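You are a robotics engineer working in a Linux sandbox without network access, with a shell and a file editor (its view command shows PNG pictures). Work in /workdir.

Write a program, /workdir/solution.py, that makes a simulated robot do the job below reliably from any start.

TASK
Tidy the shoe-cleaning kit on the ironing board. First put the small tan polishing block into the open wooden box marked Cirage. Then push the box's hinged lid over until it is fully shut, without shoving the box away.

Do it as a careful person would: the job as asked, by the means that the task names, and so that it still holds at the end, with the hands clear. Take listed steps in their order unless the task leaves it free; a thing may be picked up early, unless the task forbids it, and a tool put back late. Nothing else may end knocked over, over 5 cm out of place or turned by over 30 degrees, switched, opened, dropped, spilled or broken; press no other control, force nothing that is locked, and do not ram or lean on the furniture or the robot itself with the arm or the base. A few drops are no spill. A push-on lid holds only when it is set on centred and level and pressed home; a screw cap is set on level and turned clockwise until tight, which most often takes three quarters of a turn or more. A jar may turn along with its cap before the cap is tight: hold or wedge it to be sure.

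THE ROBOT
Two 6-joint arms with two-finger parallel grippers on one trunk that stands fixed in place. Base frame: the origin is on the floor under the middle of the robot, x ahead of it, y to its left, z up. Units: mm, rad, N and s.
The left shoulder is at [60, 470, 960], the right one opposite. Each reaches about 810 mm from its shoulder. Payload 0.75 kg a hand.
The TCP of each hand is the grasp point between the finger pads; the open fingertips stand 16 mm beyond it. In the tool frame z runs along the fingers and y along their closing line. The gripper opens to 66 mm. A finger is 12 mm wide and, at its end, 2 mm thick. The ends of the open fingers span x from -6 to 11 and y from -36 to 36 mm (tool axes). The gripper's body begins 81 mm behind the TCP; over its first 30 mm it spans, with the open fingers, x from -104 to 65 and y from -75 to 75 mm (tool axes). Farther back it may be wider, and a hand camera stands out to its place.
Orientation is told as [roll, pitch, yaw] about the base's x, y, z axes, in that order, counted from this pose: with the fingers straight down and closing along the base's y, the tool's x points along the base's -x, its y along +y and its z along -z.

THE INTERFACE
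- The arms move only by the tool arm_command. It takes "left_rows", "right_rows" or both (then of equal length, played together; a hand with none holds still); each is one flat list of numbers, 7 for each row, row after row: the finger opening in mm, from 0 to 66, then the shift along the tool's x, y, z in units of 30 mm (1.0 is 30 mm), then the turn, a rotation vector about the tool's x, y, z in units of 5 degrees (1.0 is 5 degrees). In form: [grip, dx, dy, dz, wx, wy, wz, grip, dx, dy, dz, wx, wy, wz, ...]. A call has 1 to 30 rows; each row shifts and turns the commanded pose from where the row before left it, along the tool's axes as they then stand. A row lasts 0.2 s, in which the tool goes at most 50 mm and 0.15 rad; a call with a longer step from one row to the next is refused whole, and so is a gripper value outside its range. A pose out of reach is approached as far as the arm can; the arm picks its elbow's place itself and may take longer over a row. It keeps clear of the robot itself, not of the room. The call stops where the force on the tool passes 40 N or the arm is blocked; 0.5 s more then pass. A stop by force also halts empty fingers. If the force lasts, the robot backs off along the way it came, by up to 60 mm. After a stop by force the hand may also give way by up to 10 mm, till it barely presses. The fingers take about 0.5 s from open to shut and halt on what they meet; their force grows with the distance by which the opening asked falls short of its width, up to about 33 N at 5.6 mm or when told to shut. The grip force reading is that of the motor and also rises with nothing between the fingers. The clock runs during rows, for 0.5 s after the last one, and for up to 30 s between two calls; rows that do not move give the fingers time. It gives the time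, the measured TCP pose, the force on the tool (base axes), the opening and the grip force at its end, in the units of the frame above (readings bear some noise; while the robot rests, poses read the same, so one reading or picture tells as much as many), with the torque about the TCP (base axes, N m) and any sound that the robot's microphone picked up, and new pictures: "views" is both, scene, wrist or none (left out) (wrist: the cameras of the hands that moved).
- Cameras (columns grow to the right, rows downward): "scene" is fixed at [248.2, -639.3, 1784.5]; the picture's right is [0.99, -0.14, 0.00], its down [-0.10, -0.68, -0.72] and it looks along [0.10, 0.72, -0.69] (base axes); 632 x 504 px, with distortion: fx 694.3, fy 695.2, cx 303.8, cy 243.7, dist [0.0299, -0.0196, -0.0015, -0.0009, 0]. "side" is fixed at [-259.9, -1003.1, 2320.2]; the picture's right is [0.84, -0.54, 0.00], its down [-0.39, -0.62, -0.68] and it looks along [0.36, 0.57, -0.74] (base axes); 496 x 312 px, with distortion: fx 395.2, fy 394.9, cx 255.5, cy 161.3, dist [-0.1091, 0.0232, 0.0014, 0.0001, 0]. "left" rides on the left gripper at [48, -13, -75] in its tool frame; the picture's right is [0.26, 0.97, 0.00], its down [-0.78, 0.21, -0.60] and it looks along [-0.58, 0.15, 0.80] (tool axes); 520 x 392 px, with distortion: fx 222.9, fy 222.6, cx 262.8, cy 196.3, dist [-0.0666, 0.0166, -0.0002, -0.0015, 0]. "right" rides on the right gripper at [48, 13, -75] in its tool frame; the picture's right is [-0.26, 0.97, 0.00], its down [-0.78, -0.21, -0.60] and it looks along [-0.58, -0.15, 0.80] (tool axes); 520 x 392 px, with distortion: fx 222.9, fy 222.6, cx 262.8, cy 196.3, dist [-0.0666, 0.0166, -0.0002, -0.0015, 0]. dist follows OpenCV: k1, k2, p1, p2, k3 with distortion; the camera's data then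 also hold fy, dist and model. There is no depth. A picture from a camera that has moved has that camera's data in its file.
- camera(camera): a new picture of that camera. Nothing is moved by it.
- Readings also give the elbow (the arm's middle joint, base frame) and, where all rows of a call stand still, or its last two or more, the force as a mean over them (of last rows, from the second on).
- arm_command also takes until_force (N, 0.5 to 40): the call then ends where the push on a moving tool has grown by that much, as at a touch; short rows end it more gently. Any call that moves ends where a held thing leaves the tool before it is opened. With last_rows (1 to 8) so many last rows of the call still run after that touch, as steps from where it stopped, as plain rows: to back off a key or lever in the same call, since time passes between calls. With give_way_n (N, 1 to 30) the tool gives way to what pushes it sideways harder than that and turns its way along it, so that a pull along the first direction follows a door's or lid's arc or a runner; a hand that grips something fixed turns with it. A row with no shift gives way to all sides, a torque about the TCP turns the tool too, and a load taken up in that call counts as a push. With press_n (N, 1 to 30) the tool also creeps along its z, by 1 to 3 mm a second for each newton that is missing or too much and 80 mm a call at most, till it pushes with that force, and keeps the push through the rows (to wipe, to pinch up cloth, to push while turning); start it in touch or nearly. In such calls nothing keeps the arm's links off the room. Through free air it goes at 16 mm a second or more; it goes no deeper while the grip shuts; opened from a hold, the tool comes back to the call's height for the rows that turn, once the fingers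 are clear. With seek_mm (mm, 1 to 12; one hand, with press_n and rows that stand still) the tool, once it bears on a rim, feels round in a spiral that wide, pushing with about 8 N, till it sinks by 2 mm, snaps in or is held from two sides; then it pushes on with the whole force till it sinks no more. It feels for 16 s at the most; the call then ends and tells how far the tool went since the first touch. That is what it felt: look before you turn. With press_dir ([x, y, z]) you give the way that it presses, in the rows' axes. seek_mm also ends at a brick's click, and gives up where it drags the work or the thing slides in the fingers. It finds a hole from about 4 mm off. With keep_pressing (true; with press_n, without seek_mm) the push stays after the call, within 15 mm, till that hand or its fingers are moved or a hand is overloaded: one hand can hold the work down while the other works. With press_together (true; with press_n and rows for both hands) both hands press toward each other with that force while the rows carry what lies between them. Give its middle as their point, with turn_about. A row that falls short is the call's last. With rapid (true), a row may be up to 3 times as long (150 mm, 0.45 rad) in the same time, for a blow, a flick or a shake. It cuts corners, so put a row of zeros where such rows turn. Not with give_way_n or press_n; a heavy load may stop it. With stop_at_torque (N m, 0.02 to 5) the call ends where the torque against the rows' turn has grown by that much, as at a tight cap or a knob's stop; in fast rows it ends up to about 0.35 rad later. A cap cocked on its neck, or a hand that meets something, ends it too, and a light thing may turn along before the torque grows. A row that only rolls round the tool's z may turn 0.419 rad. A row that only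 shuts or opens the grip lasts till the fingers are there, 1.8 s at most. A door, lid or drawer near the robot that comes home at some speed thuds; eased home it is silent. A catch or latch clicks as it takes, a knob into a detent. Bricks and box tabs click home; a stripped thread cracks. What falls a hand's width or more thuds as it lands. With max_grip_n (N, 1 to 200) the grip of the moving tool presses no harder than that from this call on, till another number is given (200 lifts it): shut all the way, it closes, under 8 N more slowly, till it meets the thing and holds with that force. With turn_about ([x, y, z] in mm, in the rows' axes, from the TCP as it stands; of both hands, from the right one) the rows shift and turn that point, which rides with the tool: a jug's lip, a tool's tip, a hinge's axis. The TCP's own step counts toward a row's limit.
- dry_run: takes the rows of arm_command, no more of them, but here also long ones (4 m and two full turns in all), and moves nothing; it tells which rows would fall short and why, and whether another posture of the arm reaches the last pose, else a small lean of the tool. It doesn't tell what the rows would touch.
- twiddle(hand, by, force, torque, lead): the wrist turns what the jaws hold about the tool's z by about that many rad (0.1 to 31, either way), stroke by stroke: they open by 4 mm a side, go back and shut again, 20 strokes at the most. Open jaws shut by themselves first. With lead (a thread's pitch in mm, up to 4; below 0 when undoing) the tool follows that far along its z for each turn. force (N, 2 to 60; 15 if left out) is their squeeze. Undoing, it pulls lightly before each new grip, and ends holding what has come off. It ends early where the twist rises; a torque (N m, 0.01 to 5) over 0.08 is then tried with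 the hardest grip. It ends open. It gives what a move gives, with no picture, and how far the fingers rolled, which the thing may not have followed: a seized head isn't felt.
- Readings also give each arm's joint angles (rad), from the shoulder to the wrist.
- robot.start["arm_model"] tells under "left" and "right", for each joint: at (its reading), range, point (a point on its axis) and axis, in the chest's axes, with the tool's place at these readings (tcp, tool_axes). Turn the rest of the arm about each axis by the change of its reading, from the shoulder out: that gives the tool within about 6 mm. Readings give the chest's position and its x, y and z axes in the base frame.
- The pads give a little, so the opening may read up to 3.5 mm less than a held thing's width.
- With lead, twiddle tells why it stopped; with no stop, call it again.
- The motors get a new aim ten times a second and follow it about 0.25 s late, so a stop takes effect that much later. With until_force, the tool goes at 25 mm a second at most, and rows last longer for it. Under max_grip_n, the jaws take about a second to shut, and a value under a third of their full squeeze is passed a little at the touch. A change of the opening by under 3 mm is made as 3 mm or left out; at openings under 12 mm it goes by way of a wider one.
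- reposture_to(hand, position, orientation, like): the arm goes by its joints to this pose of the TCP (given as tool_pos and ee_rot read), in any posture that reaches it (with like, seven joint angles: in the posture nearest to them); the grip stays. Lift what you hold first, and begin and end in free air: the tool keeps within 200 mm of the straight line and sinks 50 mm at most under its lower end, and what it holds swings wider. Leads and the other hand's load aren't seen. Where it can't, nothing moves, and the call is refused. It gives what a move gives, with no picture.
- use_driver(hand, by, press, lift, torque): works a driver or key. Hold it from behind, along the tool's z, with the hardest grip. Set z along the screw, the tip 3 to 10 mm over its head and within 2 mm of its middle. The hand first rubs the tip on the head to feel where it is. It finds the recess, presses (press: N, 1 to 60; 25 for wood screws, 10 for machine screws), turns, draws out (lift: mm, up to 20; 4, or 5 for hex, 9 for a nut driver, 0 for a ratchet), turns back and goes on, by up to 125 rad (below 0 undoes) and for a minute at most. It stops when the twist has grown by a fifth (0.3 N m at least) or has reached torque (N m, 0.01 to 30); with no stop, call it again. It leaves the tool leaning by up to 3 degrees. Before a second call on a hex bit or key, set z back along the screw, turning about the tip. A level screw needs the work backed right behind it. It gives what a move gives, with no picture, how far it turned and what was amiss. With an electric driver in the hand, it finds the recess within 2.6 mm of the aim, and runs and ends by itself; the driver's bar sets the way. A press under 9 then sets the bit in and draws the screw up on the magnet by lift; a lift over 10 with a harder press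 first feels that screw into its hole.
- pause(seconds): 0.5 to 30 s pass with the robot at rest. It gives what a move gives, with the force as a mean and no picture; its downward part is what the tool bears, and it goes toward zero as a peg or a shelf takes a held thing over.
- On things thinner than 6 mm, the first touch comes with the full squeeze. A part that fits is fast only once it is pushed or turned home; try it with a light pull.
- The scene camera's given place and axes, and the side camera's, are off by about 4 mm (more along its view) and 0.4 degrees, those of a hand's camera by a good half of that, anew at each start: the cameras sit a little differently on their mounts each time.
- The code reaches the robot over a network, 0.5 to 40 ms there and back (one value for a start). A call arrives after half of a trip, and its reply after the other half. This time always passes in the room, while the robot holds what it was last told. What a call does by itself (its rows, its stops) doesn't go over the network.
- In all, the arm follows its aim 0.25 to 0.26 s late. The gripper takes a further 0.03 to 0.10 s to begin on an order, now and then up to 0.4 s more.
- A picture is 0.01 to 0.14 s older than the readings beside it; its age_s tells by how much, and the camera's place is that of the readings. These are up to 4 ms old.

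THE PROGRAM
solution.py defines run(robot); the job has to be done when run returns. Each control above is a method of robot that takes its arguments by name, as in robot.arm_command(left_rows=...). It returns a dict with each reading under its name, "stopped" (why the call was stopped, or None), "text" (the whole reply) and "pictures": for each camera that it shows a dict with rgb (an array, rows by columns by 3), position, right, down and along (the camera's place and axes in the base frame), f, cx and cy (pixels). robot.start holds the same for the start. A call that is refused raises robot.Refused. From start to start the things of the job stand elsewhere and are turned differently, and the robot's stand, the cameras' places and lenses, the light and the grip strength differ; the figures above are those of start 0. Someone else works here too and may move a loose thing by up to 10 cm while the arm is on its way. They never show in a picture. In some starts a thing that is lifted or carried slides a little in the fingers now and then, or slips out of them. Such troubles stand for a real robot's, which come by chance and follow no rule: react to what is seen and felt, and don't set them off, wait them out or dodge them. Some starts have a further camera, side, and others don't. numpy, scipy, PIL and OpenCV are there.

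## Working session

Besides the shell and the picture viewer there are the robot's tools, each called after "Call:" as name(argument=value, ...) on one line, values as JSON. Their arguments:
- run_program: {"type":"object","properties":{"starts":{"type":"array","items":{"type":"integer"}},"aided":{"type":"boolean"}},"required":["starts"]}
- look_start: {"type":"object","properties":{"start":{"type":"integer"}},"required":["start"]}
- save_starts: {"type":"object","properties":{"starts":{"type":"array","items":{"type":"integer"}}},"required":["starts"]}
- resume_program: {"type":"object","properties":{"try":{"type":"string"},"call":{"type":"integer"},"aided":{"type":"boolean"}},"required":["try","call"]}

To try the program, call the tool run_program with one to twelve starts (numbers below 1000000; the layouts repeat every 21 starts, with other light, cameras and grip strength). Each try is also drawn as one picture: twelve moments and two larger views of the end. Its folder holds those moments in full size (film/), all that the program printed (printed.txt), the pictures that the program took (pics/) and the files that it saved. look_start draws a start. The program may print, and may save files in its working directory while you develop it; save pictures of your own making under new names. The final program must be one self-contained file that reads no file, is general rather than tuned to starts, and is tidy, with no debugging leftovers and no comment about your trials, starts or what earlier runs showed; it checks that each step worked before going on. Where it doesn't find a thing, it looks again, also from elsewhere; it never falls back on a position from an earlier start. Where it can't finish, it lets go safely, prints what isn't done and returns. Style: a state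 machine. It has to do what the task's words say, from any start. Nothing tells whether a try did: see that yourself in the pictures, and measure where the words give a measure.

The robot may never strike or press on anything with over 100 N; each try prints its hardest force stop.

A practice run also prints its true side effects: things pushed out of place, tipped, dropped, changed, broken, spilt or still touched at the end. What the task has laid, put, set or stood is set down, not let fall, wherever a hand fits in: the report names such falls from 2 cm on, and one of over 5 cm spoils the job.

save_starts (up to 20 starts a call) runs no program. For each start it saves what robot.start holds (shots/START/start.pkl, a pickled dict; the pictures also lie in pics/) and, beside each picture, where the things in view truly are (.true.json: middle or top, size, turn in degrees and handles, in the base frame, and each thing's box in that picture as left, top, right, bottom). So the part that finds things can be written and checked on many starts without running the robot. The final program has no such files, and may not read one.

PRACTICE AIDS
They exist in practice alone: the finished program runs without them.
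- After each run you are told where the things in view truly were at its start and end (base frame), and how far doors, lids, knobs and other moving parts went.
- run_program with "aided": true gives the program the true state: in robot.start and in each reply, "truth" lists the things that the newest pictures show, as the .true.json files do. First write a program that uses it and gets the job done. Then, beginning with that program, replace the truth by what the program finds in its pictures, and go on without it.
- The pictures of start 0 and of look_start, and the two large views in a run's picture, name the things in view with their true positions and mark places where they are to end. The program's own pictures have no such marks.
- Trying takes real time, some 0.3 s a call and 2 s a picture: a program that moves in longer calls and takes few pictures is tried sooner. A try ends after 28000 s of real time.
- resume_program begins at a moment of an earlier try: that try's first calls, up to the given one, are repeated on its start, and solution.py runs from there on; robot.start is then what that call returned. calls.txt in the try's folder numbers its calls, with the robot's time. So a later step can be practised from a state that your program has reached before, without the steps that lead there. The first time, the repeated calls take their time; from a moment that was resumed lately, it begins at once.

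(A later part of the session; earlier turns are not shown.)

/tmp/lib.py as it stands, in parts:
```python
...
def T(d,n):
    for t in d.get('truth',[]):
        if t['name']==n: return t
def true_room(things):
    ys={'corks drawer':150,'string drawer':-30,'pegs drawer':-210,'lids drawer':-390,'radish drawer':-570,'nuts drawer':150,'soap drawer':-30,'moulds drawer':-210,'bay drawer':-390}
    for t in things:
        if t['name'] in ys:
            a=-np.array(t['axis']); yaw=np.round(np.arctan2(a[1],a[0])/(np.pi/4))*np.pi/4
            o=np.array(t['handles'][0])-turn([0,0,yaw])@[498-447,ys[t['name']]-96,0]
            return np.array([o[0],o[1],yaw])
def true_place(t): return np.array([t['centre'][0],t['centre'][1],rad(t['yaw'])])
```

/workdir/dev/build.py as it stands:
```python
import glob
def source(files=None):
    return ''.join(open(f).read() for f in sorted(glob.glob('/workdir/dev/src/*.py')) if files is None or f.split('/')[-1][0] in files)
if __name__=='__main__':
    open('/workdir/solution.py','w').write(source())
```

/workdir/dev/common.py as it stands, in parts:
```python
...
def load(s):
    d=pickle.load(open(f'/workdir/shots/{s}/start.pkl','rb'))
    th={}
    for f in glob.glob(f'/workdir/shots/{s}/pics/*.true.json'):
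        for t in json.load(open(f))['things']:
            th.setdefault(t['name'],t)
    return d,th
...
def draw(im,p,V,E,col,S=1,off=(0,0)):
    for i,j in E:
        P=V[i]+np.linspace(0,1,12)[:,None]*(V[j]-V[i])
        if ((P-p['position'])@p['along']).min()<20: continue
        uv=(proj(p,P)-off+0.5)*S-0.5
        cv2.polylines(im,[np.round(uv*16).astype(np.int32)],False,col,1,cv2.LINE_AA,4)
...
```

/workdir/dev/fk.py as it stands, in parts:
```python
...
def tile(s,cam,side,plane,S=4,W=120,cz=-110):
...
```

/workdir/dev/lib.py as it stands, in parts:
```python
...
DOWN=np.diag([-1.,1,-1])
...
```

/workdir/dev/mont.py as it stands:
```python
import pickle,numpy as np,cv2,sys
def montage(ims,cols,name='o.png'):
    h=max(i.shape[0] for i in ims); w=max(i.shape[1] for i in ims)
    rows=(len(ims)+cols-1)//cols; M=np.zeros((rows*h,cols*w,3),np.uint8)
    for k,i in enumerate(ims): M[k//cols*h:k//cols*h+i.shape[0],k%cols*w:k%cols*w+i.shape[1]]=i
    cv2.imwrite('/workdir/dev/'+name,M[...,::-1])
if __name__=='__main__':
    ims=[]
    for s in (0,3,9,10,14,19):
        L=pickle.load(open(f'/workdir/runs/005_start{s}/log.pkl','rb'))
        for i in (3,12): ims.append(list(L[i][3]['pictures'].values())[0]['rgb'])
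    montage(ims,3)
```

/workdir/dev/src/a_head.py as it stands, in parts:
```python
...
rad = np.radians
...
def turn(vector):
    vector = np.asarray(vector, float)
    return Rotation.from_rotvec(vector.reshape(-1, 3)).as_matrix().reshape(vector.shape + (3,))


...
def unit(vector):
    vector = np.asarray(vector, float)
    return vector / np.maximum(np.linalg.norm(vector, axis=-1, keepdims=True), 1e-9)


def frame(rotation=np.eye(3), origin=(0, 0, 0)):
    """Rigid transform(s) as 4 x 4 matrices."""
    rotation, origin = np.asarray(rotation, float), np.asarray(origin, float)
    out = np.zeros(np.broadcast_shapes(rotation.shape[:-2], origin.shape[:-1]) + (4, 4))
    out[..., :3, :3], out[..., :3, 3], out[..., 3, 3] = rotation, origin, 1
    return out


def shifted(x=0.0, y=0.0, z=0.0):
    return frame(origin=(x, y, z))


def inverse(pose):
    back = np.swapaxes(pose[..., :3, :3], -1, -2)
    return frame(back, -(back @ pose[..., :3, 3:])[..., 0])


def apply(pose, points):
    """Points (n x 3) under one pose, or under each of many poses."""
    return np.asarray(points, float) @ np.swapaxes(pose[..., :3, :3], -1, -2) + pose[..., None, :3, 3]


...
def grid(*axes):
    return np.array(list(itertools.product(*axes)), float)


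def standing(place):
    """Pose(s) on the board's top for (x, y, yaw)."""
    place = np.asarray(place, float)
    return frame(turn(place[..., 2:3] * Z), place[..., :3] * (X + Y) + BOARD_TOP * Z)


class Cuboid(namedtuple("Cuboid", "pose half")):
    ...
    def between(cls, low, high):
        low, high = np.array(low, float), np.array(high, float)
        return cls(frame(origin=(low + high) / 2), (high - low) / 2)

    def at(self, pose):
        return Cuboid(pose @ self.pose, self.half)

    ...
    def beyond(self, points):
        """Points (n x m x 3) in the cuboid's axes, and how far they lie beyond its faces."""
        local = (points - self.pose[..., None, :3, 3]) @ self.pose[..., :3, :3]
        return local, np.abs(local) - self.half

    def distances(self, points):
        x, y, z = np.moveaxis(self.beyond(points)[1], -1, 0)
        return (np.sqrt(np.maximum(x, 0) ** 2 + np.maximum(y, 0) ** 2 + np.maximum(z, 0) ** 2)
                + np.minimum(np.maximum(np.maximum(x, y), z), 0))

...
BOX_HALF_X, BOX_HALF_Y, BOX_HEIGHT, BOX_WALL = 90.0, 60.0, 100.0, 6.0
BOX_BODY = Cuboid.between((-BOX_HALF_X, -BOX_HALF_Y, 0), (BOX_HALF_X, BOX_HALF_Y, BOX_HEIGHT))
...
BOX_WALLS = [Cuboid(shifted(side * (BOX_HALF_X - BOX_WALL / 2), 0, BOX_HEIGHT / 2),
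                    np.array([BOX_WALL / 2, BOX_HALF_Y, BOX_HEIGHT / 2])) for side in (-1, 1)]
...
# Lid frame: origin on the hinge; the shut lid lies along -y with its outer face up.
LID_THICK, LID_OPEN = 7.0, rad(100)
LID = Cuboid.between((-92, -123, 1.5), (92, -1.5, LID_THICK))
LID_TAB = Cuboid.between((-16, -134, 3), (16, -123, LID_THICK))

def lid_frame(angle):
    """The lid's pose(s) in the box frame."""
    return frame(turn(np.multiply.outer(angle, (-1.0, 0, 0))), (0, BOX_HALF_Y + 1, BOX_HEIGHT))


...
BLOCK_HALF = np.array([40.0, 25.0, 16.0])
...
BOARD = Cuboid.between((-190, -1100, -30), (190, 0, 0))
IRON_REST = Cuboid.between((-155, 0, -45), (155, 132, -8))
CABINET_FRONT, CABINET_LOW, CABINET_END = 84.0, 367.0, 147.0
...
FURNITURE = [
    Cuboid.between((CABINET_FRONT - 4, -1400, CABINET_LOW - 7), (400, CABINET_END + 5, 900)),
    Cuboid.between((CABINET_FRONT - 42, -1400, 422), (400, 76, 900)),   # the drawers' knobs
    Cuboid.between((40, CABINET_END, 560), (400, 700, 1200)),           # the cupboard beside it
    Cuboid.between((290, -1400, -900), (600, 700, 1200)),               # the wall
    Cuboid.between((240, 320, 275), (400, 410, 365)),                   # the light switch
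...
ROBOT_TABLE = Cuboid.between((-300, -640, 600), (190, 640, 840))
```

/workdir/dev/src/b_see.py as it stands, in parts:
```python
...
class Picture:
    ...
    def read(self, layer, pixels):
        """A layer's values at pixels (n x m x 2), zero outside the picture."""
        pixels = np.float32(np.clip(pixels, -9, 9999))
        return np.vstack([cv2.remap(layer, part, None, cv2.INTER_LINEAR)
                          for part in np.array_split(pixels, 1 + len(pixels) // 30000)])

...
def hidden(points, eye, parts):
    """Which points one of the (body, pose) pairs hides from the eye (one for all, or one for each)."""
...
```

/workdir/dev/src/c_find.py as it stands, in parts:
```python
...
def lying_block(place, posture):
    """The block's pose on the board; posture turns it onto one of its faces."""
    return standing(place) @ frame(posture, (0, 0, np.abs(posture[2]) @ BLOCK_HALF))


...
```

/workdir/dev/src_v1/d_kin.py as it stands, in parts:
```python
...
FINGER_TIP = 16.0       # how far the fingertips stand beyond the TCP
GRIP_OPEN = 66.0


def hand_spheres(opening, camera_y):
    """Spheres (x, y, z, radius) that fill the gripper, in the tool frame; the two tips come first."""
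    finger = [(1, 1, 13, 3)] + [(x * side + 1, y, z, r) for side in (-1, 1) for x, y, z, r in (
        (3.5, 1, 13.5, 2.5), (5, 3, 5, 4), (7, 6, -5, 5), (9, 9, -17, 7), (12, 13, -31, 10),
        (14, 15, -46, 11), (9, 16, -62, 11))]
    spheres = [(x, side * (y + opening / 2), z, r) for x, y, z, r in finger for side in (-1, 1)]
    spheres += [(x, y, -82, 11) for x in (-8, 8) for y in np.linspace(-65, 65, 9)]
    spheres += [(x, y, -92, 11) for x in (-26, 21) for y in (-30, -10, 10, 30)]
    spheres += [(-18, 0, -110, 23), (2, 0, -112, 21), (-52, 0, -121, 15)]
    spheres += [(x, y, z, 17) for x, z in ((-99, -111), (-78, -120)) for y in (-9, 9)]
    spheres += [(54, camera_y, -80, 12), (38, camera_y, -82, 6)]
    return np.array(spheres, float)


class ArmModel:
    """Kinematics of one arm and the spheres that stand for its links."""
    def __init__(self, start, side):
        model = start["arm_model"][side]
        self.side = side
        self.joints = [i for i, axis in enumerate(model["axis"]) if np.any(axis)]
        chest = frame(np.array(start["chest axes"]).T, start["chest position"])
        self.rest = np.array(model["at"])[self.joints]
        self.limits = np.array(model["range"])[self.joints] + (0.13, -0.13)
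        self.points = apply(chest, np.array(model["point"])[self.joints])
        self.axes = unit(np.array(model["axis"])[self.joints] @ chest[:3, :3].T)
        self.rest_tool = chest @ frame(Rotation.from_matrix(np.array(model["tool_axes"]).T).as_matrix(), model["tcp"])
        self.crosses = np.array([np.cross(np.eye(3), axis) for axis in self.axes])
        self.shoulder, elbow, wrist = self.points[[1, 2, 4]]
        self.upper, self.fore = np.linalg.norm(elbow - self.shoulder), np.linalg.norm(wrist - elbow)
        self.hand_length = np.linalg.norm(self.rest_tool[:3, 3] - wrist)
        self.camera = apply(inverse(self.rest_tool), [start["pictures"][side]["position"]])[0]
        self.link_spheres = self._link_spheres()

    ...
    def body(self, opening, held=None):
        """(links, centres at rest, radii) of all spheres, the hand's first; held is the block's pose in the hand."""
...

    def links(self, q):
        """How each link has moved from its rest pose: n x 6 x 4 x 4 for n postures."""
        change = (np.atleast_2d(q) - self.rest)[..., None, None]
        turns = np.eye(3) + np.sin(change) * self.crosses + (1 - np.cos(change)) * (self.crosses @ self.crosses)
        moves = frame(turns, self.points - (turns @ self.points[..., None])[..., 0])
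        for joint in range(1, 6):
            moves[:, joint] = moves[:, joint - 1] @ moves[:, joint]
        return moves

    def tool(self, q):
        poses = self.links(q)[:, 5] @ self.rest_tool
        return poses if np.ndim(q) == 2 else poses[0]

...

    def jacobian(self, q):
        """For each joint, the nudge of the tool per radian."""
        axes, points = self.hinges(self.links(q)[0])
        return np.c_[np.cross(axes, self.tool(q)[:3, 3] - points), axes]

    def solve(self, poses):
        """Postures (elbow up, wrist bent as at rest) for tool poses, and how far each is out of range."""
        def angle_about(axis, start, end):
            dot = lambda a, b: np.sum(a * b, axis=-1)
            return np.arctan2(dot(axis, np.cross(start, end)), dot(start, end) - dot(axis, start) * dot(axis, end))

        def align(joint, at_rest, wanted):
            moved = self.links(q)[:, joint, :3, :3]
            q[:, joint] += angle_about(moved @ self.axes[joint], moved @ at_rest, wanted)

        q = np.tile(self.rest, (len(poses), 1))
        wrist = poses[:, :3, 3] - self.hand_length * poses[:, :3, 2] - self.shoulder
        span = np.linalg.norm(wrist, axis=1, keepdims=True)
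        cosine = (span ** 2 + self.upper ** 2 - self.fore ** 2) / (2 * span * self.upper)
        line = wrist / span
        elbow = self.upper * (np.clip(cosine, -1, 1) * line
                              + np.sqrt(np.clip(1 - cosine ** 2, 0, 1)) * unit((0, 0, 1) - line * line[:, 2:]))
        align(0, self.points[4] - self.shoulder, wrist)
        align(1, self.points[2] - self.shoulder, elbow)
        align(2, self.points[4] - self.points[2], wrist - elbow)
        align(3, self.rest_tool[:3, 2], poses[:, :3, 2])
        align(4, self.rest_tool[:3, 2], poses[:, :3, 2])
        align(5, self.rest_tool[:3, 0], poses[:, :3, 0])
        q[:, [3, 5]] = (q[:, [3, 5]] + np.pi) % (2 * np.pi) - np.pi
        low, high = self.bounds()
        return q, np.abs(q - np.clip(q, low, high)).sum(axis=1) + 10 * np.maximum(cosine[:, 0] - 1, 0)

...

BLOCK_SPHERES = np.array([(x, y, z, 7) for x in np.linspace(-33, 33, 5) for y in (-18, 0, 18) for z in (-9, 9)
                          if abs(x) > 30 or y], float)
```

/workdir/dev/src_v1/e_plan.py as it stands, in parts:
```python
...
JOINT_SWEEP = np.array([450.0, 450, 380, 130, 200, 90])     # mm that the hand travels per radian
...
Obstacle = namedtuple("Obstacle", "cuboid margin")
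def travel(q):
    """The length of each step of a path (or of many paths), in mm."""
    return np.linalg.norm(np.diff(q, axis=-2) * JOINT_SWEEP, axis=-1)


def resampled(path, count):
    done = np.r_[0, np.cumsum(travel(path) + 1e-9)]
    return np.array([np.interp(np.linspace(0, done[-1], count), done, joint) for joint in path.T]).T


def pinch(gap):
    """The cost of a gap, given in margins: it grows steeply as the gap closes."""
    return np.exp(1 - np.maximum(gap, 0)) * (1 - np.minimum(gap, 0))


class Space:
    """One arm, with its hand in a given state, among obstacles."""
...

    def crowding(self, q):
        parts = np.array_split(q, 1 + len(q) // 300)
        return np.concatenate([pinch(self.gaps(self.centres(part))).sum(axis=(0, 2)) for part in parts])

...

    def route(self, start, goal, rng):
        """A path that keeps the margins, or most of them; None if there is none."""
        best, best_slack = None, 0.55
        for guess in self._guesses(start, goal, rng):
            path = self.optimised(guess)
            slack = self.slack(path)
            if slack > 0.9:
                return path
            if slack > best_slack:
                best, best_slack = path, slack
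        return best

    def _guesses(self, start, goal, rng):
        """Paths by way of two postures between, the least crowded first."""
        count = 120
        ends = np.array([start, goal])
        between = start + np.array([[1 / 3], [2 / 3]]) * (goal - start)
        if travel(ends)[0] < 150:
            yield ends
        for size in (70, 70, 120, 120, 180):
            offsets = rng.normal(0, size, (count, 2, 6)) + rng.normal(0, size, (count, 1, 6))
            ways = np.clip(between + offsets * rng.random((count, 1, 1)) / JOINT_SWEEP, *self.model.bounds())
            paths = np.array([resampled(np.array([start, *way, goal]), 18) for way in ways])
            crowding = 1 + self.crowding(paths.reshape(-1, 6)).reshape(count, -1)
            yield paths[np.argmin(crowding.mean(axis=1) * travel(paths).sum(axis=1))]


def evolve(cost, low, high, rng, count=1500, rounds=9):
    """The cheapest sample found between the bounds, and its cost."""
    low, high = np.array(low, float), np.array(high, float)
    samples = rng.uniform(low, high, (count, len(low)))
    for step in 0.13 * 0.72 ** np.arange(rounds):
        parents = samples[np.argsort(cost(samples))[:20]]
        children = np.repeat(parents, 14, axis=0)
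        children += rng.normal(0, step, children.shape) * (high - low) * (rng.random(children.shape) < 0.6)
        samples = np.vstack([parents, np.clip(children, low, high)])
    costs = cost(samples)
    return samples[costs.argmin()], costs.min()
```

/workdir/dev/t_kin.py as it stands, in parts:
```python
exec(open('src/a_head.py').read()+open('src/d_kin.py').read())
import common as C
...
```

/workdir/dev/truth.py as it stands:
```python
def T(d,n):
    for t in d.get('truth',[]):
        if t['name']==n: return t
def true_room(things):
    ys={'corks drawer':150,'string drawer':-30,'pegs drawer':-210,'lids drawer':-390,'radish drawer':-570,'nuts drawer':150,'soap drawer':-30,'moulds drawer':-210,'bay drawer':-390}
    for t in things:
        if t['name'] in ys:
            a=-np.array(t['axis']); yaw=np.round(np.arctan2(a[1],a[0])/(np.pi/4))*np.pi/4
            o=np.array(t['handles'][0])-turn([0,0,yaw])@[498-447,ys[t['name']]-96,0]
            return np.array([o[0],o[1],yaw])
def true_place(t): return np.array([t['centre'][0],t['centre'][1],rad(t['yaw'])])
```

```bash
cd /workdir/dev; python - <<'E'
p='src/d_kin.py'; s=open(p).read()
s=s.replace('''    def links(self, q):''','''    def spheres(self, q, opening):
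        """Rows of (x, y, z, radius) for all spheres in one posture."""
        links, centres, radii = self.body(opening)
        return np.c_[apply(self.links(q)[0, links], centres[:, None])[:, 0], radii]

    def links(self, q):''')
a=s.index('    def jacobian'); b=s.index('    def solve')
s=s[:a]+s[b:]
s=s.replace('''

BLOCK_SPHERES = np.array([(x, y, z, 7) for x in np.linspace(-33, 33, 5) for y in (-18, 0, 18) for z in (-9, 9)
                          if abs(x) > 30 or y], float)
''','')
s=s.replace('''GRIP_OPEN = 66.0
''','''GRIP_OPEN, GRIP_RELEASE, GRIP_SHUT = 66.0, 62.0, 0.0
FINGER_SPHERES = 30     # so many of the hand's spheres make up its fingers
BLOCK_SPHERES = np.array([(x, y, z, 7) for x in np.linspace(-33, 33, 5) for y in (-18, 0, 18) for z in (-9, 9)
                          if abs(x) > 30 or y], float)
''')
s=s.replace("in the tool frame; the two tips come first.","in the tool frame; the fingers' come first.")
s=s.replace("        self.side = side\n","")
open(p,'w').write(s)

p='src/e_plan.py'; s=open(p).read()
s=s.replace('''    def crowding(self, q):''','''    def clearance(self, q):
        """For each posture, the least gap in mm."""
        centres = self.centres(q)
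        return np.min([cuboid.distances(centres) - self.radii for cuboid, _ in self.obstacles], axis=(0, 2))

    def crowding(self, q):''')
s=s.replace('''    def route(self, start, goal, rng):
        """A path that keeps the margins, or most of them; None if there is none."""
        best, best_slack = None, 0.55
        for guess in self._guesses(start, goal, rng):''','''    def route(self, start, goal, rng, hint=None):
        """A path that keeps the margins, or most of them; None if there is none. The hint is a path to try first."""
        best, best_slack = None, 0.55
        for guess in self._guesses(start, goal, rng, hint):''')
s=s.replace('''    def _guesses(self, start, goal, rng):
        """Paths by way of two postures between, the least crowded first."""''','''    def _guesses(self, start, goal, rng, hint):
        """The hint, the straight path if it is short, then uncrowded paths by way of two postures between."""''')
s=s.replace('''        if travel(ends)[0] < 150:
            yield ends''','''        if hint is not None:
            yield hint + np.linspace(start - hint[0], goal - hint[-1], len(hint))
        if travel(ends)[0] < 150:
            yield ends''')
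a=s.index('def evolve')
s=s[:a]+'''def evolve(cost, low, high, rng, near=None):
    """The cheapest sample found between the bounds, and its cost; with near, only around that sample."""
    low, high = np.array(low, float), np.array(high, float)
    samples = rng.uniform(low, high, (1500, len(low))) if near is None else np.tile(near, (20, 1))
    for step in (0.13 * 0.72 ** np.arange(9))[0 if near is None else 4:]:
        parents = samples[np.argsort(cost(samples))[:20]]
        children = np.repeat(parents, 14, axis=0)
        children += rng.normal(0, step, children.shape) * (high - low) * (rng.random(children.shape) < 0.6)
        samples = np.vstack([parents, np.clip(children, low, high)])
    costs = cost(samples)
    return samples[costs.argmin()], costs.min()
'''
open(p,'w').write(s)
E
cat > src/f_poses.py <<'E'


# ---------------------------------------------------------------------------- key poses

BOX_MARGIN, BLOCK_MARGIN, BOARD_MARGIN, FURNITURE_MARGIN = 5.0, 3.0, 4.0, 14.0
GRASP_DEPTH = 23.0      # how far the fingertips reach below the block's top
SIGHT = unit([-0.3, 0, 0.95])       # tool axes: the middle of the hand camera's clear view
QUARTER_TURNS = np.round(Rotation.create_group("O").as_matrix())


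class Scene:
    """Where the things are, as far as is known.

    room and box are places (x, y, yaw), lid is an angle, block is its pose while it lies and held its pose in the
    hand while it is carried. What is not known is None. idle is the space that the resting arm takes.
    """

    def __init__(self):
        self.room = self.box = self.block = self.held = self.idle = None
        self.lid = LID_OPEN

    def furniture(self, wary=1.0):
        room = standing(self.room)
        found = [Obstacle(part.at(room), FURNITURE_MARGIN * wary ** 0.3) for part in FURNITURE]
        found += [Obstacle(part.at(room), BOARD_MARGIN * wary) for part in (BOARD, IRON_REST)]
        return found + [Obstacle(part, FURNITURE_MARGIN) for part in (ROBOT_TABLE, self.idle) if part is not None]

    def box_parts(self, wary=1.0, hollow=False, lid=True):
        if self.box is None:
            return [Obstacle(ANYWHERE_ON_BOARD.at(standing(self.room)), BOX_MARGIN)]
        parts = BOX_WALLS if hollow else [BOX_BODY]
        if lid:
            parts = parts + [part.at(lid_frame(self.lid)) for part in (LID, LID_TAB)]
        return [Obstacle(part.at(standing(self.box)), BOX_MARGIN * wary) for part in parts]

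    def loose_things(self, wary=1.0, hollow=False, block=True):
        found = self.box_parts(wary, hollow)
        if block and self.block is not None:
            found.append(Obstacle(Cuboid(self.block, BLOCK_HALF), BLOCK_MARGIN * wary))
        return found

    def obstacles(self, wary=1.0, hollow=False, block=True):
        return self.furniture(wary) + self.loose_things(wary, hollow, block)


def leaning(samples):
    """Rotations for rows of (yaw, lean about x, lean about y)."""
    return turn(samples[:, 1:2] * X + samples[:, 2:3] * Y) @ turn(samples[:, :1] * Z)


def squared(rotations):
    """The nearest rotations by whole quarter turns."""
    return QUARTER_TURNS[np.argmax(np.einsum("...ij,kij->...k", rotations, QUARTER_TURNS), axis=-1)]


def height_of(rotations):
    """How far the block's middle lies over its lowest point."""
    return np.abs(rotations[..., 2, :]) @ BLOCK_HALF


def sweep(q, other):
    return np.linalg.norm((q - other) * JOINT_SWEEP, axis=-1)


def choose_view(space, targets, screens, near, tried, rng):
    """A posture, close to near, in which the hand camera sees the targets from a new side, and its cost.

    screens are the (body, pose) pairs that may hide targets; tried are the places it has looked from.
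    """
    camera, middle = space.model.camera, targets.mean(axis=0)

    def rate(samples):
        rotations = leaning(samples) @ DOWN
        eyes = middle + samples[:, 4:6] @ (X, Y) - samples[:, 3:4] * (rotations @ SIGHT)
        poses = frame(rotations, eyes - rotations @ camera)
        q, cost = space.rate(poses)
        x, y, z = np.moveaxis(apply(inverse(poses), targets) - camera, -1, 0)
        outside = np.maximum(np.abs(np.arctan2(-x, z) - 0.3) - 0.22, 0) + np.maximum(np.abs(np.arctan2(y, z)) - 0.5, 0)
        unseen = hidden(np.tile(targets, (len(eyes), 1)), np.repeat(eyes, len(targets), axis=0), screens)
        cost += 60 * np.mean(outside + unseen.reshape(outside.shape), axis=1) + sweep(q, near) / 100
        cost += ((samples[:, 3] - 250) / 60) ** 2
        return q, cost + sum(30 * np.exp(-np.sum((eyes - eye) ** 2, axis=1) / 120 ** 2) for eye in tried)

    sample, cost = evolve(lambda samples: rate(samples)[1], (-np.pi, -1.1, -1.1, 180, -90, -90),
                          (np.pi, 1.1, 1.1, 480, 90, 90), rng)
    return rate(sample[None])[0][0], cost


def grips(block):
    """The ways to take the block from above: the tool's axes in the block's frame, and the free length."""
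    axis = np.abs(block[2, :3]).argmax()
    up = np.eye(3)[axis] * np.sign(block[2, axis])
    for closing in (Y, Z):
        if not closing @ up:
            for side in (-1, 1):
                axes = np.array([np.cross(side * closing, -up), side * closing, -up]).T
                yield axes, np.abs(axes[:, 0]) @ BLOCK_HALF


def held_poses(axes, samples):
    """The block's poses in the hand for rows of (shift along the block, pitch of the hand)."""
    top = np.abs(axes[:, 2]) @ BLOCK_HALF
    tips = samples[:, :1] * axes[:, 0] + (GRASP_DEPTH - top - 6 * np.abs(np.sin(samples[:, 1:2]))) * axes[:, 2]
    return inverse(frame(axes @ turn(samples[:, 1:2] * Y), tips) @ shifted(z=-FINGER_TIP))


class Placing:
    """Rates ways to lay the block into the box, with the fingers closing along the box's length.

    A sample is (x, y, yaw, lean x, lean y) of the block in the box's frame, the gap under it,
    and the shift and lean (x, y, lean x, lean y) of the hand where it enters over the rim.
    """

    LOW = np.array([-45, -25, -0.6, -0.6, -0.6, 1, -35, -30, -0.8, -0.8])
    HIGH = np.array([45, 25, 0.6, 0.6, 0.6, 25, 35, 30, 0.8, 0.8])
    FACINGS = (np.pi / 2, -np.pi / 2)
    STAGES = np.array([0, 0.3, 0.55, 0.8, 1])[:, None, None]

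    def __init__(self, model, scene, facing):
        self.model, self.box, self.facing = model, standing(scene.box), facing
        self.space = Space(model, scene.obstacles(hollow=True, block=False), GRIP_RELEASE)
        self.around = scene.box_parts(hollow=True)

    def poses(self, samples, held):
        """The tool's poses at the box's floor and over its rim, and how far the block's middle falls."""
        lying = leaning(samples[:, 2:5] + self.facing * X) @ DOWN @ squared(held[..., :3, :3])
        fall = height_of(lying) + samples[:, 5] - height_of(squared(lying))
        low = frame(lying, np.c_[samples[:, :2], BOX_WALL + height_of(lying) + samples[:, 5]])
        over = turn(samples[:, 8:9] * X + samples[:, 9:10] * Y) @ lying
        high = frame(over, np.c_[samples[:, :2] + samples[:, 6:8], BOX_HEIGHT + 18 + height_of(over)])
        return self.box @ low @ inverse(held), self.box @ high @ inverse(held), fall

    def rate(self, samples, held):
        """Postures at the box's floor and over its rim, and the costs."""
        low, high, fall = self.poses(samples, held)
        (q_low, cost_low), (q_high, cost_high) = self.space.rate(low), self.space.rate(high)
        cost = cost_low + 0.4 * cost_high + (fall / 7) ** 2 + np.maximum(fall - 14, 0) * 4
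        good = np.flatnonzero(cost < 1000)
        cost[cost >= 1000] += 1000
        if len(good):
            q = (q_low[good] + self.STAGES * (q_high - q_low)[good]).reshape(-1, 6)
            blocks = self.model.tool(q) @ np.tile(np.broadcast_to(held, low.shape)[good], (len(self.STAGES), 1, 1))
            centres = apply(blocks, BLOCK_SPHERES[:, :3])
            crowding = sum(pinch((cuboid.distances(centres) - BLOCK_SPHERES[:, 3]) / margin).sum(axis=1)
                           for cuboid, margin in self.around)
            crowding[len(good):-len(good)] += self.space.crowding(q[len(good):-len(good)])
            cost[good] += 0.4 * np.minimum(crowding.reshape(-1, len(good)).sum(axis=0), 1000)
            cost[good] += sweep(q_high, q_low)[good] / 100
        return q_low, q_high, cost


Grasp = namedtuple("Grasp", "held cost")
Laying = namedtuple("Laying", "facing sample low high cost")
Push = namedtuple("Push", "sample path cost")


def cheapest(choices):
    return min(choices, key=lambda choice: choice.cost)


def choose_grasp(model, scene, rng):
    """The block's pose in the hand that serves best both to take it and to lay it into the box."""
    space, options = Space(model, scene.obstacles(block=False), GRIP_OPEN), list(grips(scene.block))

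    def choose(placing):
        def rate(samples):
            helds = np.array([held_poses(axes, samples[:, :2] * (length, 1)) for axes, length in options])
            q, costs = (np.array(part) for part in zip(*[space.rate(scene.block @ inverse(held)) for held in helds]))
            _, q_high, cost = placing.rate(samples[:, 2:], helds[0])
            costs = costs + sweep(q, q_high) / 150
            return (helds[costs.argmin(axis=0), np.arange(len(samples))],
                    costs.min(axis=0) + cost + 8 * samples[:, 0] ** 2 + 3 * samples[:, 1] ** 2)

        sample, cost = evolve(lambda samples: rate(samples)[1], np.r_[-0.45, -0.6, Placing.LOW],
                              np.r_[0.45, 0.6, Placing.HIGH], rng)
        return Grasp(rate(sample[None])[0][0], cost)

    return cheapest(choose(Placing(model, scene, facing)) for facing in Placing.FACINGS)


def choose_laying(model, scene, rng, like=None):
    """How to lay the block, as it is held, into the box; with like, close to that earlier choice."""
    def choose(facing, near=None):
        placing = Placing(model, scene, facing)
        sample, cost = evolve(lambda samples: placing.rate(samples, scene.held)[2], Placing.LOW, Placing.HIGH, rng, near)
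        low, high, _ = placing.rate(sample[None], scene.held)
        return Laying(facing, sample, low[0], high[0], cost)

    return choose(like.facing, like.sample) if like else cheapest(choose(facing) for facing in Placing.FACINGS)


def choose_setting_down(model, scene, near, rng):
    """A posture that sets the held block down on a free part of the board close to near, and its cost."""
    space, room = Space(model, scene.obstacles(), GRIP_OPEN, scene.held), standing(scene.room)
    posture = DOWN @ squared(scene.held[:3, :3])

    def rate(samples):
        blocks = room @ frame(turn(samples[:, 2:] * Z) @ posture, samples * (X + Y) + (height_of(posture) + 2) * Z)
        q, cost = space.rate(blocks @ inverse(scene.held))
        return q, cost + np.linalg.norm(blocks[:, :3, 3] - near, axis=1) / 10

    sample, cost = evolve(lambda samples: rate(samples)[1], (-135, -750, -np.pi), (135, -55, np.pi), rng)
    return rate(sample[None])[0][0], cost


class Pushing:
    """Rates ways to push the lid over with the shut fingers on its outer face.

    A sample is the fingertips' place on the lid (along the hinge, from the hinge), the hand's (yaw, lean x, lean y)
    at the first touch, and the share of the lid's turn that the hand follows.
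    """

    LOW, HIGH = (-72, 65, -np.pi, -1.4, -1.4, -0.3), (72, 106, np.pi, 1.4, 1.4, 1)
    RUN_UP = 20.0

    def __init__(self, model, scene):
        self.model, self.box = model, standing(scene.box)
        self.space = Space(model, scene.furniture(wary=2) + scene.box_parts(wary=2, lid=False), GRIP_SHUT)
        self.hand = hand_spheres(GRIP_SHUT, model.camera[1])
        end = LID_FALLS - rad(20) if scene.lid > LID_FALLS else 0
        self.angles = np.r_[scene.lid, np.linspace(scene.lid, end, 5)]

    def poses(self, samples):
        """The tool's poses (stages x samples), and how far the tips stand off the lid where a flank pushes it."""
        lids = self.box @ lid_frame(self.angles)[:, None]
        turned = turn(np.multiply.outer(self.angles[0] - self.angles, samples[:, 5:]) * self.box[:3, 0])
        rotations = np.swapaxes(lids[..., :3, :3], -1, -2) @ turned @ leaning(samples[:, 2:5]) @ DOWN
        local = frame(rotations, samples[:, :3] * (1, -1, 0)) @ shifted(z=2 - FINGER_TIP)
        centres, radii = apply(local, self.hand[:FINGER_SPHERES, :3]), self.hand[:FINGER_SPHERES, 3]
        over = np.all(LID.beyond(centres)[1][..., :2] < radii[:, None], axis=-1)
        standoff = np.max(np.where(over, radii - centres[..., 2], 0), axis=-1)
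        local[..., 2, 3] += LID_THICK + standoff
        local[0, :, 2, 3] += self.RUN_UP
        return lids @ local, standoff

    def rate(self, samples):
        """Postures (stages x samples) and costs."""
        poses, standoff = self.poses(samples)
        q, cost = (part.reshape(standoff.shape + part.shape[1:]) for part in self.space.rate(poses.reshape(-1, 4, 4)))
        cost = 2 * cost.mean(axis=0) + (standoff.max(axis=0) / 12) ** 2 + sweep(q[1:], q[:-1]).sum(axis=0) / 100
        cost += (samples[:, 0] / 50) ** 2 + ((samples[:, 1] - 95) / 12) ** 2
        good = np.flatnonzero(cost < 1000)
        for stage, angle in enumerate(self.angles if len(good) else []):
            centres, radii = self.space.centres(q[stage, good]), self.space.radii
            for fallen in (1, 0.7, 0.4) if angle < LID_FALLS + rad(15) else (1,):
                first = FINGER_SPHERES if stage and fallen == 1 else 0
                for part in (LID, LID_TAB):
                    gaps = part.at(self.box @ lid_frame(angle * fallen)).distances(centres[:, first:]) - radii[first:]
                    cost[good] += np.minimum(0.3 * pinch(gaps / 7).sum(axis=1), 20)
        return q, cost


def choose_push(model, scene, near, rng, like=None):
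    """How to push the lid, starting close to the posture near; with like, as in that earlier choice."""
    pushing = Pushing(model, scene)

    def cost(samples):
        q, costs = pushing.rate(samples)
        return costs + sweep(q[0], near) / 200

    sample = like.sample if like else evolve(cost, Pushing.LOW, Pushing.HIGH, rng)[0]
    q, costs = pushing.rate(sample[None])
    return Push(sample, q[:, 0], costs[0])
E
python - <<'E'
p='/workdir/dev/src/a_head.py'; s=open(p).read()
s=s.replace("LID_THICK, LID_OPEN = 7.0, rad(100)\n","LID_THICK, LID_OPEN = 7.0, rad(100)\nLID_FALLS = rad(62)     # below this angle its weight takes it the rest of the way\n")
s=s.replace("IRON_REST =","ANYWHERE_ON_BOARD = Cuboid.between((-190, -1100, 0), (190, 0, 240))      # where a box not yet found may be\nIRON_REST =")
open(p,'w').write(s)
E
cat > t_plan.py <<'E'
FILES='abcdef'
exec(open('lib.py').read())
np.set_printoptions(precision=2,suppress=True,linewidth=200)
rng=np.random.default_rng(0)
def mins(space,q):
    g=space.gaps(space.centres(np.atleast_2d(q))).min(axis=(1,2))*[m for _,m in space.obstacles]
    return 'furn %.0f box %.1f'%(g[:5].min(),g[8:].min())
def scene_of(s):
    st,th=load(s); scene=Scene(); scene.room=true_room(list(th.values())); scene.box=true_place(th['shoe polish box']); scene.block=lying_block(true_place(th['felt polishing block']),np.eye(3))
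    return st,scene
if __name__=='__main__':
  for s in eval(sys.argv[1]):
    st,scene=scene_of(s)
    t=time.time(); res=[]
    for side in ('left','right'):
        m=ArmModel(st,side); m.side=side
        if np.linalg.norm(scene.box[:2]-m.shoulder[:2])<780: res.append((m,choose_grasp(m,scene,rng)))
    m,g=min(res,key=lambda r:r[1].cost); t1=time.time()
    qg=m.solve((scene.block@inverse(g.held))[None])[0][0]
    tg=np.vstack([apply(scene.block,grid((-35,35),(-20,20),[17])),apply(standing(scene.box),grid((-90,90),(-60,60),[101]))])
    sp=Space(m,scene.obstacles(wary=6),66); qv,cv=choose_view(sp,tg,box_parts(scene.box,scene.lid),qg,[],rng); t2=time.time()
    r=sp.route(m.rest,qv,rng); t3=time.time()
    scene.held=g.held; scene.block=None
    L=choose_laying(m,scene,rng); t4=time.time()
    P=choose_push(m,scene,L.high,rng); t5=time.time()
    pu=Pushing(m,scene); so=pu.poses(P.sample[None])[1][:,0]
    r2=Space(m,scene.obstacles(wary=2),0).route(L.high,P.path[0],rng)
    print(s,m.side,[round(r[1].cost) for r in res],'view %.0f'%cv,mins(sp,qv),'route',r is not None and (mins(sp,resampled(r,80)),int(travel(r).sum())),'lay %.0f'%L.cost,'push %.0f'%P.cost,P.sample,'so %.0f'%so.max(),mins(pu.space,P.path),r2 is not None and int(travel(r2).sum()),'t',np.diff([t,t1,t2,t3,t4,t5]).round(1),flush=True)
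E
export OMP_NUM_THREADS=1; (python t_plan.py 'range(0,11)' > a.txt 2>&1 &  python t_plan.py 'range(11,21)' > b.txt 2>&1; wait); cat a.txt b.txt
```

```text
0 right [139, 19] view 5 furn 236 box 119.6 route ('furn 78 box 119.6', 708) lay 12 push 4 [-22.6   95.7    0.81   0.09  -1.04  -0.1 ] so 5 furn 121 box 67.2 547 t [3.  0.2 0.5 1.2 0.7]
1 left [11] view 4 furn 174 box 126.3 route ('furn -8 box 126.3', 434) lay 8 push 5 [-29.65  94.03   2.87  -1.25  -0.73   0.09] so 4 furn 55 box 48.6 1060 t [1.6 0.1 0.5 1.3 0.7]
2 right [15] view 5 furn 282 box 148.2 route ('furn 36 box 148.2', 594) lay 10 push 3 [-1.95 93.74 -1.71  1.39 -0.19  0.01] so 4 furn 85 box 46.9 914 t [1.5 0.1 0.5 1.2 0.7]
3 right [71, 11] view 4 furn 260 box 141.4 route ('furn 46 box 141.4', 506) lay 8 push 9 [-72.    89.21   1.26  -0.51  -1.4   -0.27] so 18 furn 128 box 62.1 747 t [2.9 0.1 0.4 1.3 0.7]
4 right [20, 14] view 4 furn 385 box 144.6 route ('furn 78 box 132.0', 958) lay 12 push 194 [59.54 91.57  2.59  0.73 -1.37 -0.3 ] so 89 furn 58 box 2.1 False t [3.  0.1 0.5 1.1 0.5]
5 right [10493, 16] view 8 furn 81 box 154.1 route ('furn 37 box 139.5', 863) lay 11 push 3 [ 8.12 94.57  1.32 -0.39 -0.76 -0.28] so 4 furn 82 box 55.5 663 t [2.8 0.1 0.5 1.3 0.7]
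6 left [14] view 8 furn 151 box 132.8 route ('furn 46 box 132.8', 528) lay 9 push 3 [10.53 94.91 -0.02  0.23 -0.77 -0.27] so 5 furn 97 box 66.0 384 t [1.8 0.1 0.5 1.4 0.8]
7 right [29782, 13] view 5 furn 172 box 131.3 route ('furn 53 box 131.3', 602) lay 8 push 3 [ 2.37 94.02 -1.17  1.4   0.3   0.  ] so 4 furn 72 box 53.2 1026 t [2.8 0.1 0.5 1.3 0.7]
8 right [186, 13] view 5 furn 305 box 148.2 route ('furn 77 box 148.2', 776) lay 8 push 4 [-25.29  94.4    0.35  -0.15  -0.98  -0.29] so 6 furn 113 box 61.5 530 t [3.  0.1 0.5 1.2 0.7]
9 left [13] view 8 furn 114 box 142.2 route ('furn -23 box 98.7', 816) lay 8 push 3 [-3.32 94.81  0.01  0.34 -0.69 -0.23] so 4 furn 109 box 65.4 555 t [1.9 0.1 0.5 1.4 0.8]
10 left [14] view 4 furn 184 box 128.8 route ('furn -5 box 128.8', 390) lay 8 push 69 [-72.    92.86   2.7   -0.84  -1.18  -0.24] so 33 furn -38 box 63.4 False t [1.4 0.1 0.4 1.2 0.6]
11 left [11] view 4 furn 216 box 152.6 route ('furn -23 box 152.6', 563) lay 7 push 21 [-72.    95.23   3.14  -1.39  -0.86  -0.24] so 33 furn 11 box 28.7 1035 t [1.8 0.1 0.5 1.5 0.8]
12 left [12] view 4 furn 165 box 134.4 route ('furn -8 box 134.4', 575) lay 9 push 8 [-62.6   92.08   3.13  -1.01  -0.89  -0.01] so 5 furn 38 box 54.3 1036 t [1.8 0.1 0.6 1.3 0.7]
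13 right [180, 20] view 5 furn 85 box 107.8 route ('furn 77 box 107.8', 497) lay 13 push 8 [-72.    94.59   0.2    0.33  -1.36  -0.29] so 15 furn 199 box 67.4 566 t [2.7 0.1 0.5 1.  0.7]
14 right [20, 16] view 5 furn 288 box 176.4 route ('furn 78 box 176.4', 834) lay 12 push 9 [72.   92.86 -1.8   1.4  -0.2  -0.3 ] so 15 furn 62 box 66.0 739 t [3.  0.1 0.4 1.  0.7]
15 left [18] view 6 furn 157 box 140.5 route ('furn -23 box 140.5', 564) lay 11 push 4 [19.09 95.32 -0.27  0.29 -0.92 -0.3 ] so 5 furn 89 box 61.8 478 t [1.9 0.1 0.6 1.4 0.7]
16 left [15, 203] view 11 furn 77 box 127.6 route ('furn 44 box 111.0', 1174) lay 9 push 3 [-8.23 95.    0.11  0.47 -0.72 -0.19] so 4 furn 112 box 65.0 400 t [2.8 0.1 0.6 1.2 0.7]
17 right [69, 11] view 4 furn 255 box 156.8 route ('furn 17 box 156.8', 549) lay 7 push 17 [69.59 88.25  2.68  1.4   0.08 -0.3 ] so 31 furn 35 box 57.1 745 t [2.9 0.1 0.4 1.2 0.7]
18 left [18] view 4 furn 153 box 135.4 route ('furn -6 box 135.4', 427) lay 13 push 7 [69.83 95.44  0.41  0.55 -1.28 -0.3 ] so 12 furn 109 box 63.8 569 t [1.9 0.1 0.5 1.4 0.7]
19 right [65, 12] view 4 furn 276 box 135.3 route ('furn 38 box 135.3', 457) lay 8 push 14 [-72.    92.76   3.14  -0.07  -1.4    0.07] so 29 furn 128 box 72.7 642 t [3.  0.1 0.5 1.2 0.6]
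20 left [29, 52] view 6 furn 118 box 139.8 route ('furn 118 box 139.8', 316) lay 16 push 3 [ 2.98 94.88 -1.31 -0.22 -0.98 -0.02] so 5 furn 117 box 67.3 501 t [3.  0.1 0.2 1.1 0.7]
```

```bash
cd /workdir/dev; cat > t_push.py <<'E'
exec(open('t_plan.py').read().split("if __name__")[0])
for s in eval(sys.argv[1]):
    st,scene=scene_of(s); scene.block=None
    loc=inverse(standing(scene.room))@standing(scene.box)
    print(s,'room',scene.room,'box in room',loc[:2,3].round(),np.degrees(np.arctan2(loc[1,0],loc[0,0])).round(),'base',scene.box.round())
    for side in ('left','right'):
        m=ArmModel(st,side); sp=Space(m,scene.furniture(),66)
        g=sp.gaps(sp.centres(m.rest[None]))[:,0]*np.array([mm for _,mm in sp.obstacles])[:,None]
        out=[]
        for k in range(3):
            P=choose_push(m,scene,m.rest,rng); out.append(round(P.cost))
        print('   ',side,'rest gaps',g.min(1)[:5].round(),g.argmin(1)[:5],'d %.0f'%np.linalg.norm(scene.box[:2]-m.shoulder[:2]),out,P.sample)
E
export OMP_NUM_THREADS=1; python t_push.py '[1,4,9,10,11,12,15,17,19]'
```

```text
1 room [319.12 242.75   0.79] box in room [  76. -107.] -56.0 base [448. 221.  -0.]
    left rest gaps [ 30.  -8.  73. 240. 204.] [60 60 91 60 87] d 461 [5, 5, 5] [-27.95  93.76   2.91  -1.24  -0.75   0.11]
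    right rest gaps [ 503.  466.  795.  713. 1033.] [60 60 47 60 47] d 792 [50439, 50300, 50346] [-72.   106.     1.21   1.36  -0.58  -0.13]
4 room [447.  96.  -0.] box in room [  36. -122.] -49.0 base [483. -26.  -1.]
    left rest gaps [231. 287. 174. 320. 271.] [59 59 60 60 60] d 652 [4, 4, 4] [-36.13  95.22   1.65  -1.4   -0.12   0.12]
    right rest gaps [110.  78. 690. 320. 893.] [59 59 38 59 38] d 613 [163, 149, 152] [72.   81.48 -1.56  1.21 -0.91 -0.3 ]
9 room [354.12 277.75   0.79] box in room [ 24. -78.] 91.0 base [426. 240.   2.]
    left rest gaps [ 15. -23.  64. 225. 247.] [60 60 90 60 87] d 432 [3, 3, 3] [-0.87 94.64 -0.29  0.39 -0.6  -0.21]
    right rest gaps [ 553.  516.  828.  763. 1068.] [60 60 47 60 47] d 799 [8, 8, 8] [-49.77  86.37  -2.89   0.75  -0.74  -0.3 ]
10 room [354.12 206.75   0.79] box in room [ 115. -143.] -114.0 base [537. 187.  -1.]
    left rest gaps [ 33.  -5.  83. 243. 208.] [60 60 91 60 87] d 555 [80, 54, 51] [-71.84  75.18  -2.12  -0.84  -1.11  -0.12]
    right rest gaps [503. 466. 759. 713. 997.] [60 60 47 60 47] d 812 [45263, 43892, 44562] [ 72.   106.    -2.11   1.4   -0.62  -0.03]
11 room [354.12 277.75   0.79] box in room [ 46. -77.] -135.0 base [441. 256.  -2.]
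    left rest gaps [ 15. -23.  60. 225. 248.] [60 60 90 60 87] d 437 [20, 20, 19] [-72.    90.31  -2.56  -1.25  -0.86   0.13]
    right rest gaps [ 552.  515.  828.  762. 1068.] [60 60 47 60 47] d 820 [17308, 16220, 16278] [72.   65.86 -2.03  1.4  -0.54  0.19]
12 room [319.12 242.75   0.79] box in room [ 114. -129.] -65.0 base [491. 232.  -0.]
    left rest gaps [ 30.  -8.  70. 240. 204.] [60 60 91 60 87] d 492 [8, 8, 8] [-64.42  93.12   3.14  -1.    -0.87  -0.04]
    right rest gaps [ 503.  466.  795.  713. 1033.] [60 60 47 60 47] d 824 [66883, 67123, 67106] [-72.   105.93  -1.94   1.4   -0.53  -0.2 ]
15 room [354.12 277.75   0.79] box in room [  96. -137.] 116.0 base [519. 249.   3.]
    left rest gaps [ 15. -23.  63. 225. 247.] [60 60 90 60 87] d 509 [4, 4, 4] [19.26 94.77 -0.46  0.37 -0.83 -0.3 ]
    right rest gaps [ 553.  516.  828.  763. 1068.] [60 60 47 60 47] d 853 [9179, 8911, 8879] [72.   65.    0.57  1.13 -0.96 -0.19]
17 room [397.  -4.  -0.] box in room [  46. -114.] -60.0 base [ 443. -118.   -1.]
    left rest gaps [296. 351. 137. 270. 227.] [30 30 88 60 59] d 702 [4, 5, 4] [-43.01  95.46   1.82  -1.4   -0.17   0.05]
    right rest gaps [ 55.  17. 400. 265. 618.] [60 60 38 60 38] d 520 [17, 17, 17] [72.   90.37 -2.77  1.4   0.01  0.09]
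19 room [397.  -4.  -0.] box in room [ 77. -88.] -28.0 base [474. -92.  -0.]
    left rest gaps [296. 352. 138. 270. 228.] [30 30 75 60 59] d 698 [3, 3, 3] [-18.66  94.85   1.48  -1.4   -0.02   0.02]
    right rest gaps [ 76.  38. 344. 286. 565.] [59 59 38 59 60] d 561 [14, 13, 13] [-72.    92.11   3.14  -0.06  -1.4   -0.3 ]
```

```bash
cd /workdir/dev; cat > t_push2.py <<'E'
exec(open('t_plan.py').read().split("if __name__")[0])
s=int(sys.argv[1]); side=sys.argv[2]
st,scene=scene_of(s); scene.block=None; m=ArmModel(st,side); print(m.limits.T, m.rest, m.upper,m.fore,m.hand_length)
pu=Pushing(m,scene)
res=sorted([choose_push(m,scene,m.rest,rng) for k in range(12)],key=lambda p:p.cost)
print([round(p.cost) for p in res])
for P in res[:3]:
    po,so=pu.poses(P.sample[None]); print(P.sample,'so',so[:,0]); print(P.path)
    g=pu.space.gaps(pu.space.centres(P.path))*np.array([mm for _,mm in pu.space.obstacles])[:,None,None]
    print(g.min(2).T.round()); print(g.argmin(2)[:2].T[0]); print('dir in lid',(inverse(pu.box@lid_frame(pu.angles))@po[:,0])[:,:3,2])
E
export OMP_NUM_THREADS=1; python t_push2.py 10 left
```

```text
[[-2.92 -1.69  0.16 -2.92 -1.7  -2.92]
 [ 2.92  1.09  2.98  2.92  2.07  2.92]] [0.86 0.13 0.91 0.   2.14 0.86] 305.9040535854338 299.96008067741286 199.69048550193864
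[51, 51, 51, 53, 54, 55, 55, 56, 69, 75, 76, 76]
[-72.    74.55  -2.12  -0.83  -1.14  -0.22] so [31.11 31.11 31.89 30.73 27.33 22.02]
[[0.11 0.31 1.8  2.12 0.61 2.49]
 [0.13 0.25 1.87 2.17 0.6  2.44]
 [0.15 0.18 1.9  2.1  0.56 2.57]
 [0.18 0.12 1.95 2.05 0.52 2.67]
 [0.21 0.06 2.01 2.03 0.48 2.74]
 [0.25 0.01 2.08 2.05 0.46 2.76]]
[[ 62. 157. 181. -24. 108. 113. 139. 155.  54.]
 [ 66. 156. 173.  -6. 117. 111. 132. 158.  54.]
 [ 63. 144. 165.  11. 127. 122. 137. 160.  60.]
 [ 56. 138. 158.  30. 139. 129. 141. 162.  65.]
 [ 52. 139. 153.  52. 151. 131. 139. 164.  66.]
 [ 56. 146. 150.  74. 160. 126. 132. 165.  63.]]
[72 78]
dir in lid [[0.83 0.06 0.56]
 [0.83 0.06 0.56]
 [0.83 0.23 0.51]
 [0.83 0.37 0.42]
 [0.83 0.48 0.29]
 [0.83 0.55 0.13]]
[-72.    83.83  -2.19  -0.85  -1.13  -0.2 ] so [31.15 31.15 31.24 30.39 27.42 22.6 ]
[[ 0.1   0.3   1.77  2.06  0.62  2.49]
 [ 0.12  0.25  1.84  2.11  0.61  2.45]
 [ 0.15  0.17  1.89  2.05  0.57  2.56]
 [ 0.18  0.1   1.95  2.02  0.53  2.64]
 [ 0.21  0.04  2.02  2.02  0.5   2.68]
 [ 0.25 -0.01  2.1   2.07  0.48  2.68]]
[[ 62. 150. 180. -28. 106. 123. 149. 156.  59.]
 [ 64. 149. 172. -10. 116. 120. 142. 158.  60.]
 [ 61. 139. 164.   9. 127. 130. 146. 161.  66.]
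 [ 51. 135. 157.  30. 141. 136. 148. 163.  71.]
 [ 49. 136. 152.  54. 153. 137. 145. 164.  71.]
 [ 55. 145. 149.  77. 161. 130. 136. 165.  67.]]
[72 78]
dir in lid [[0.84 0.06 0.54]
 [0.84 0.06 0.54]
 [0.84 0.22 0.5 ]
 [0.84 0.36 0.41]
 [0.84 0.46 0.29]
 [0.84 0.53 0.14]]
[-72.    81.85  -2.15  -0.84  -1.1   -0.12] so [30.52 30.52 31.21 30.19 27.32 22.83]
[[0.1  0.3  1.76 1.98 0.6  2.61]
 [0.12 0.24 1.83 2.03 0.59 2.57]
 [0.14 0.17 1.88 1.99 0.56 2.64]
 [0.17 0.11 1.94 1.98 0.53 2.69]
 [0.21 0.04 2.02 2.01 0.5  2.69]
 [0.25 0.   2.1  2.09 0.48 2.64]]
[[ 62. 145. 180. -27. 106. 124. 149. 156.  60.]
 [ 62. 144. 172.  -9. 116. 121. 142. 158.  61.]
 [ 58. 136. 164.   9. 127. 131. 146. 160.  67.]
 [ 50. 134. 157.  30. 140. 136. 147. 163.  71.]
 [ 50. 138. 152.  53. 152. 135. 144. 164.  71.]
 [ 57. 147. 149.  75. 161. 128. 134. 165.  66.]]
[72 78]
dir in lid [[0.84 0.09 0.54]
 [0.84 0.09 0.54]
 [0.84 0.24 0.49]
 [0.84 0.37 0.4 ]
 [0.84 0.47 0.28]
 [0.84 0.53 0.14]]
```

```bash
cd /workdir/dev; cat > t_wall.py <<'E'
exec(open('lib.py').read())
from common import draw
ims=[]
for s,c in ((0,'side'),(10,'side'),(10,'scene'),(0,'scene'),(10,'left'),(0,'left')):
    st,th=load(s); room=standing(true_room(list(th.values()))); p=st['pictures'][c]; S=760/p['rgb'].shape[1]
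    im=cv2.resize(p['rgb'],None,fx=S,fy=S,interpolation=cv2.INTER_CUBIC)
    for x,col in ((290,(255,0,255)),(340,(0,255,255))):
        V=apply(room,[[x,-900,-879],[x,600,-879],[x,147,367],[84,147,367],[x,147,900],[x,147,-879]])
        draw(im,p,V,[(0,1),(2,3),(2,4)],col,S)
    ims.append(im)
montage(ims,2)
E
python t_wall.py
```

```text
(no output)
```

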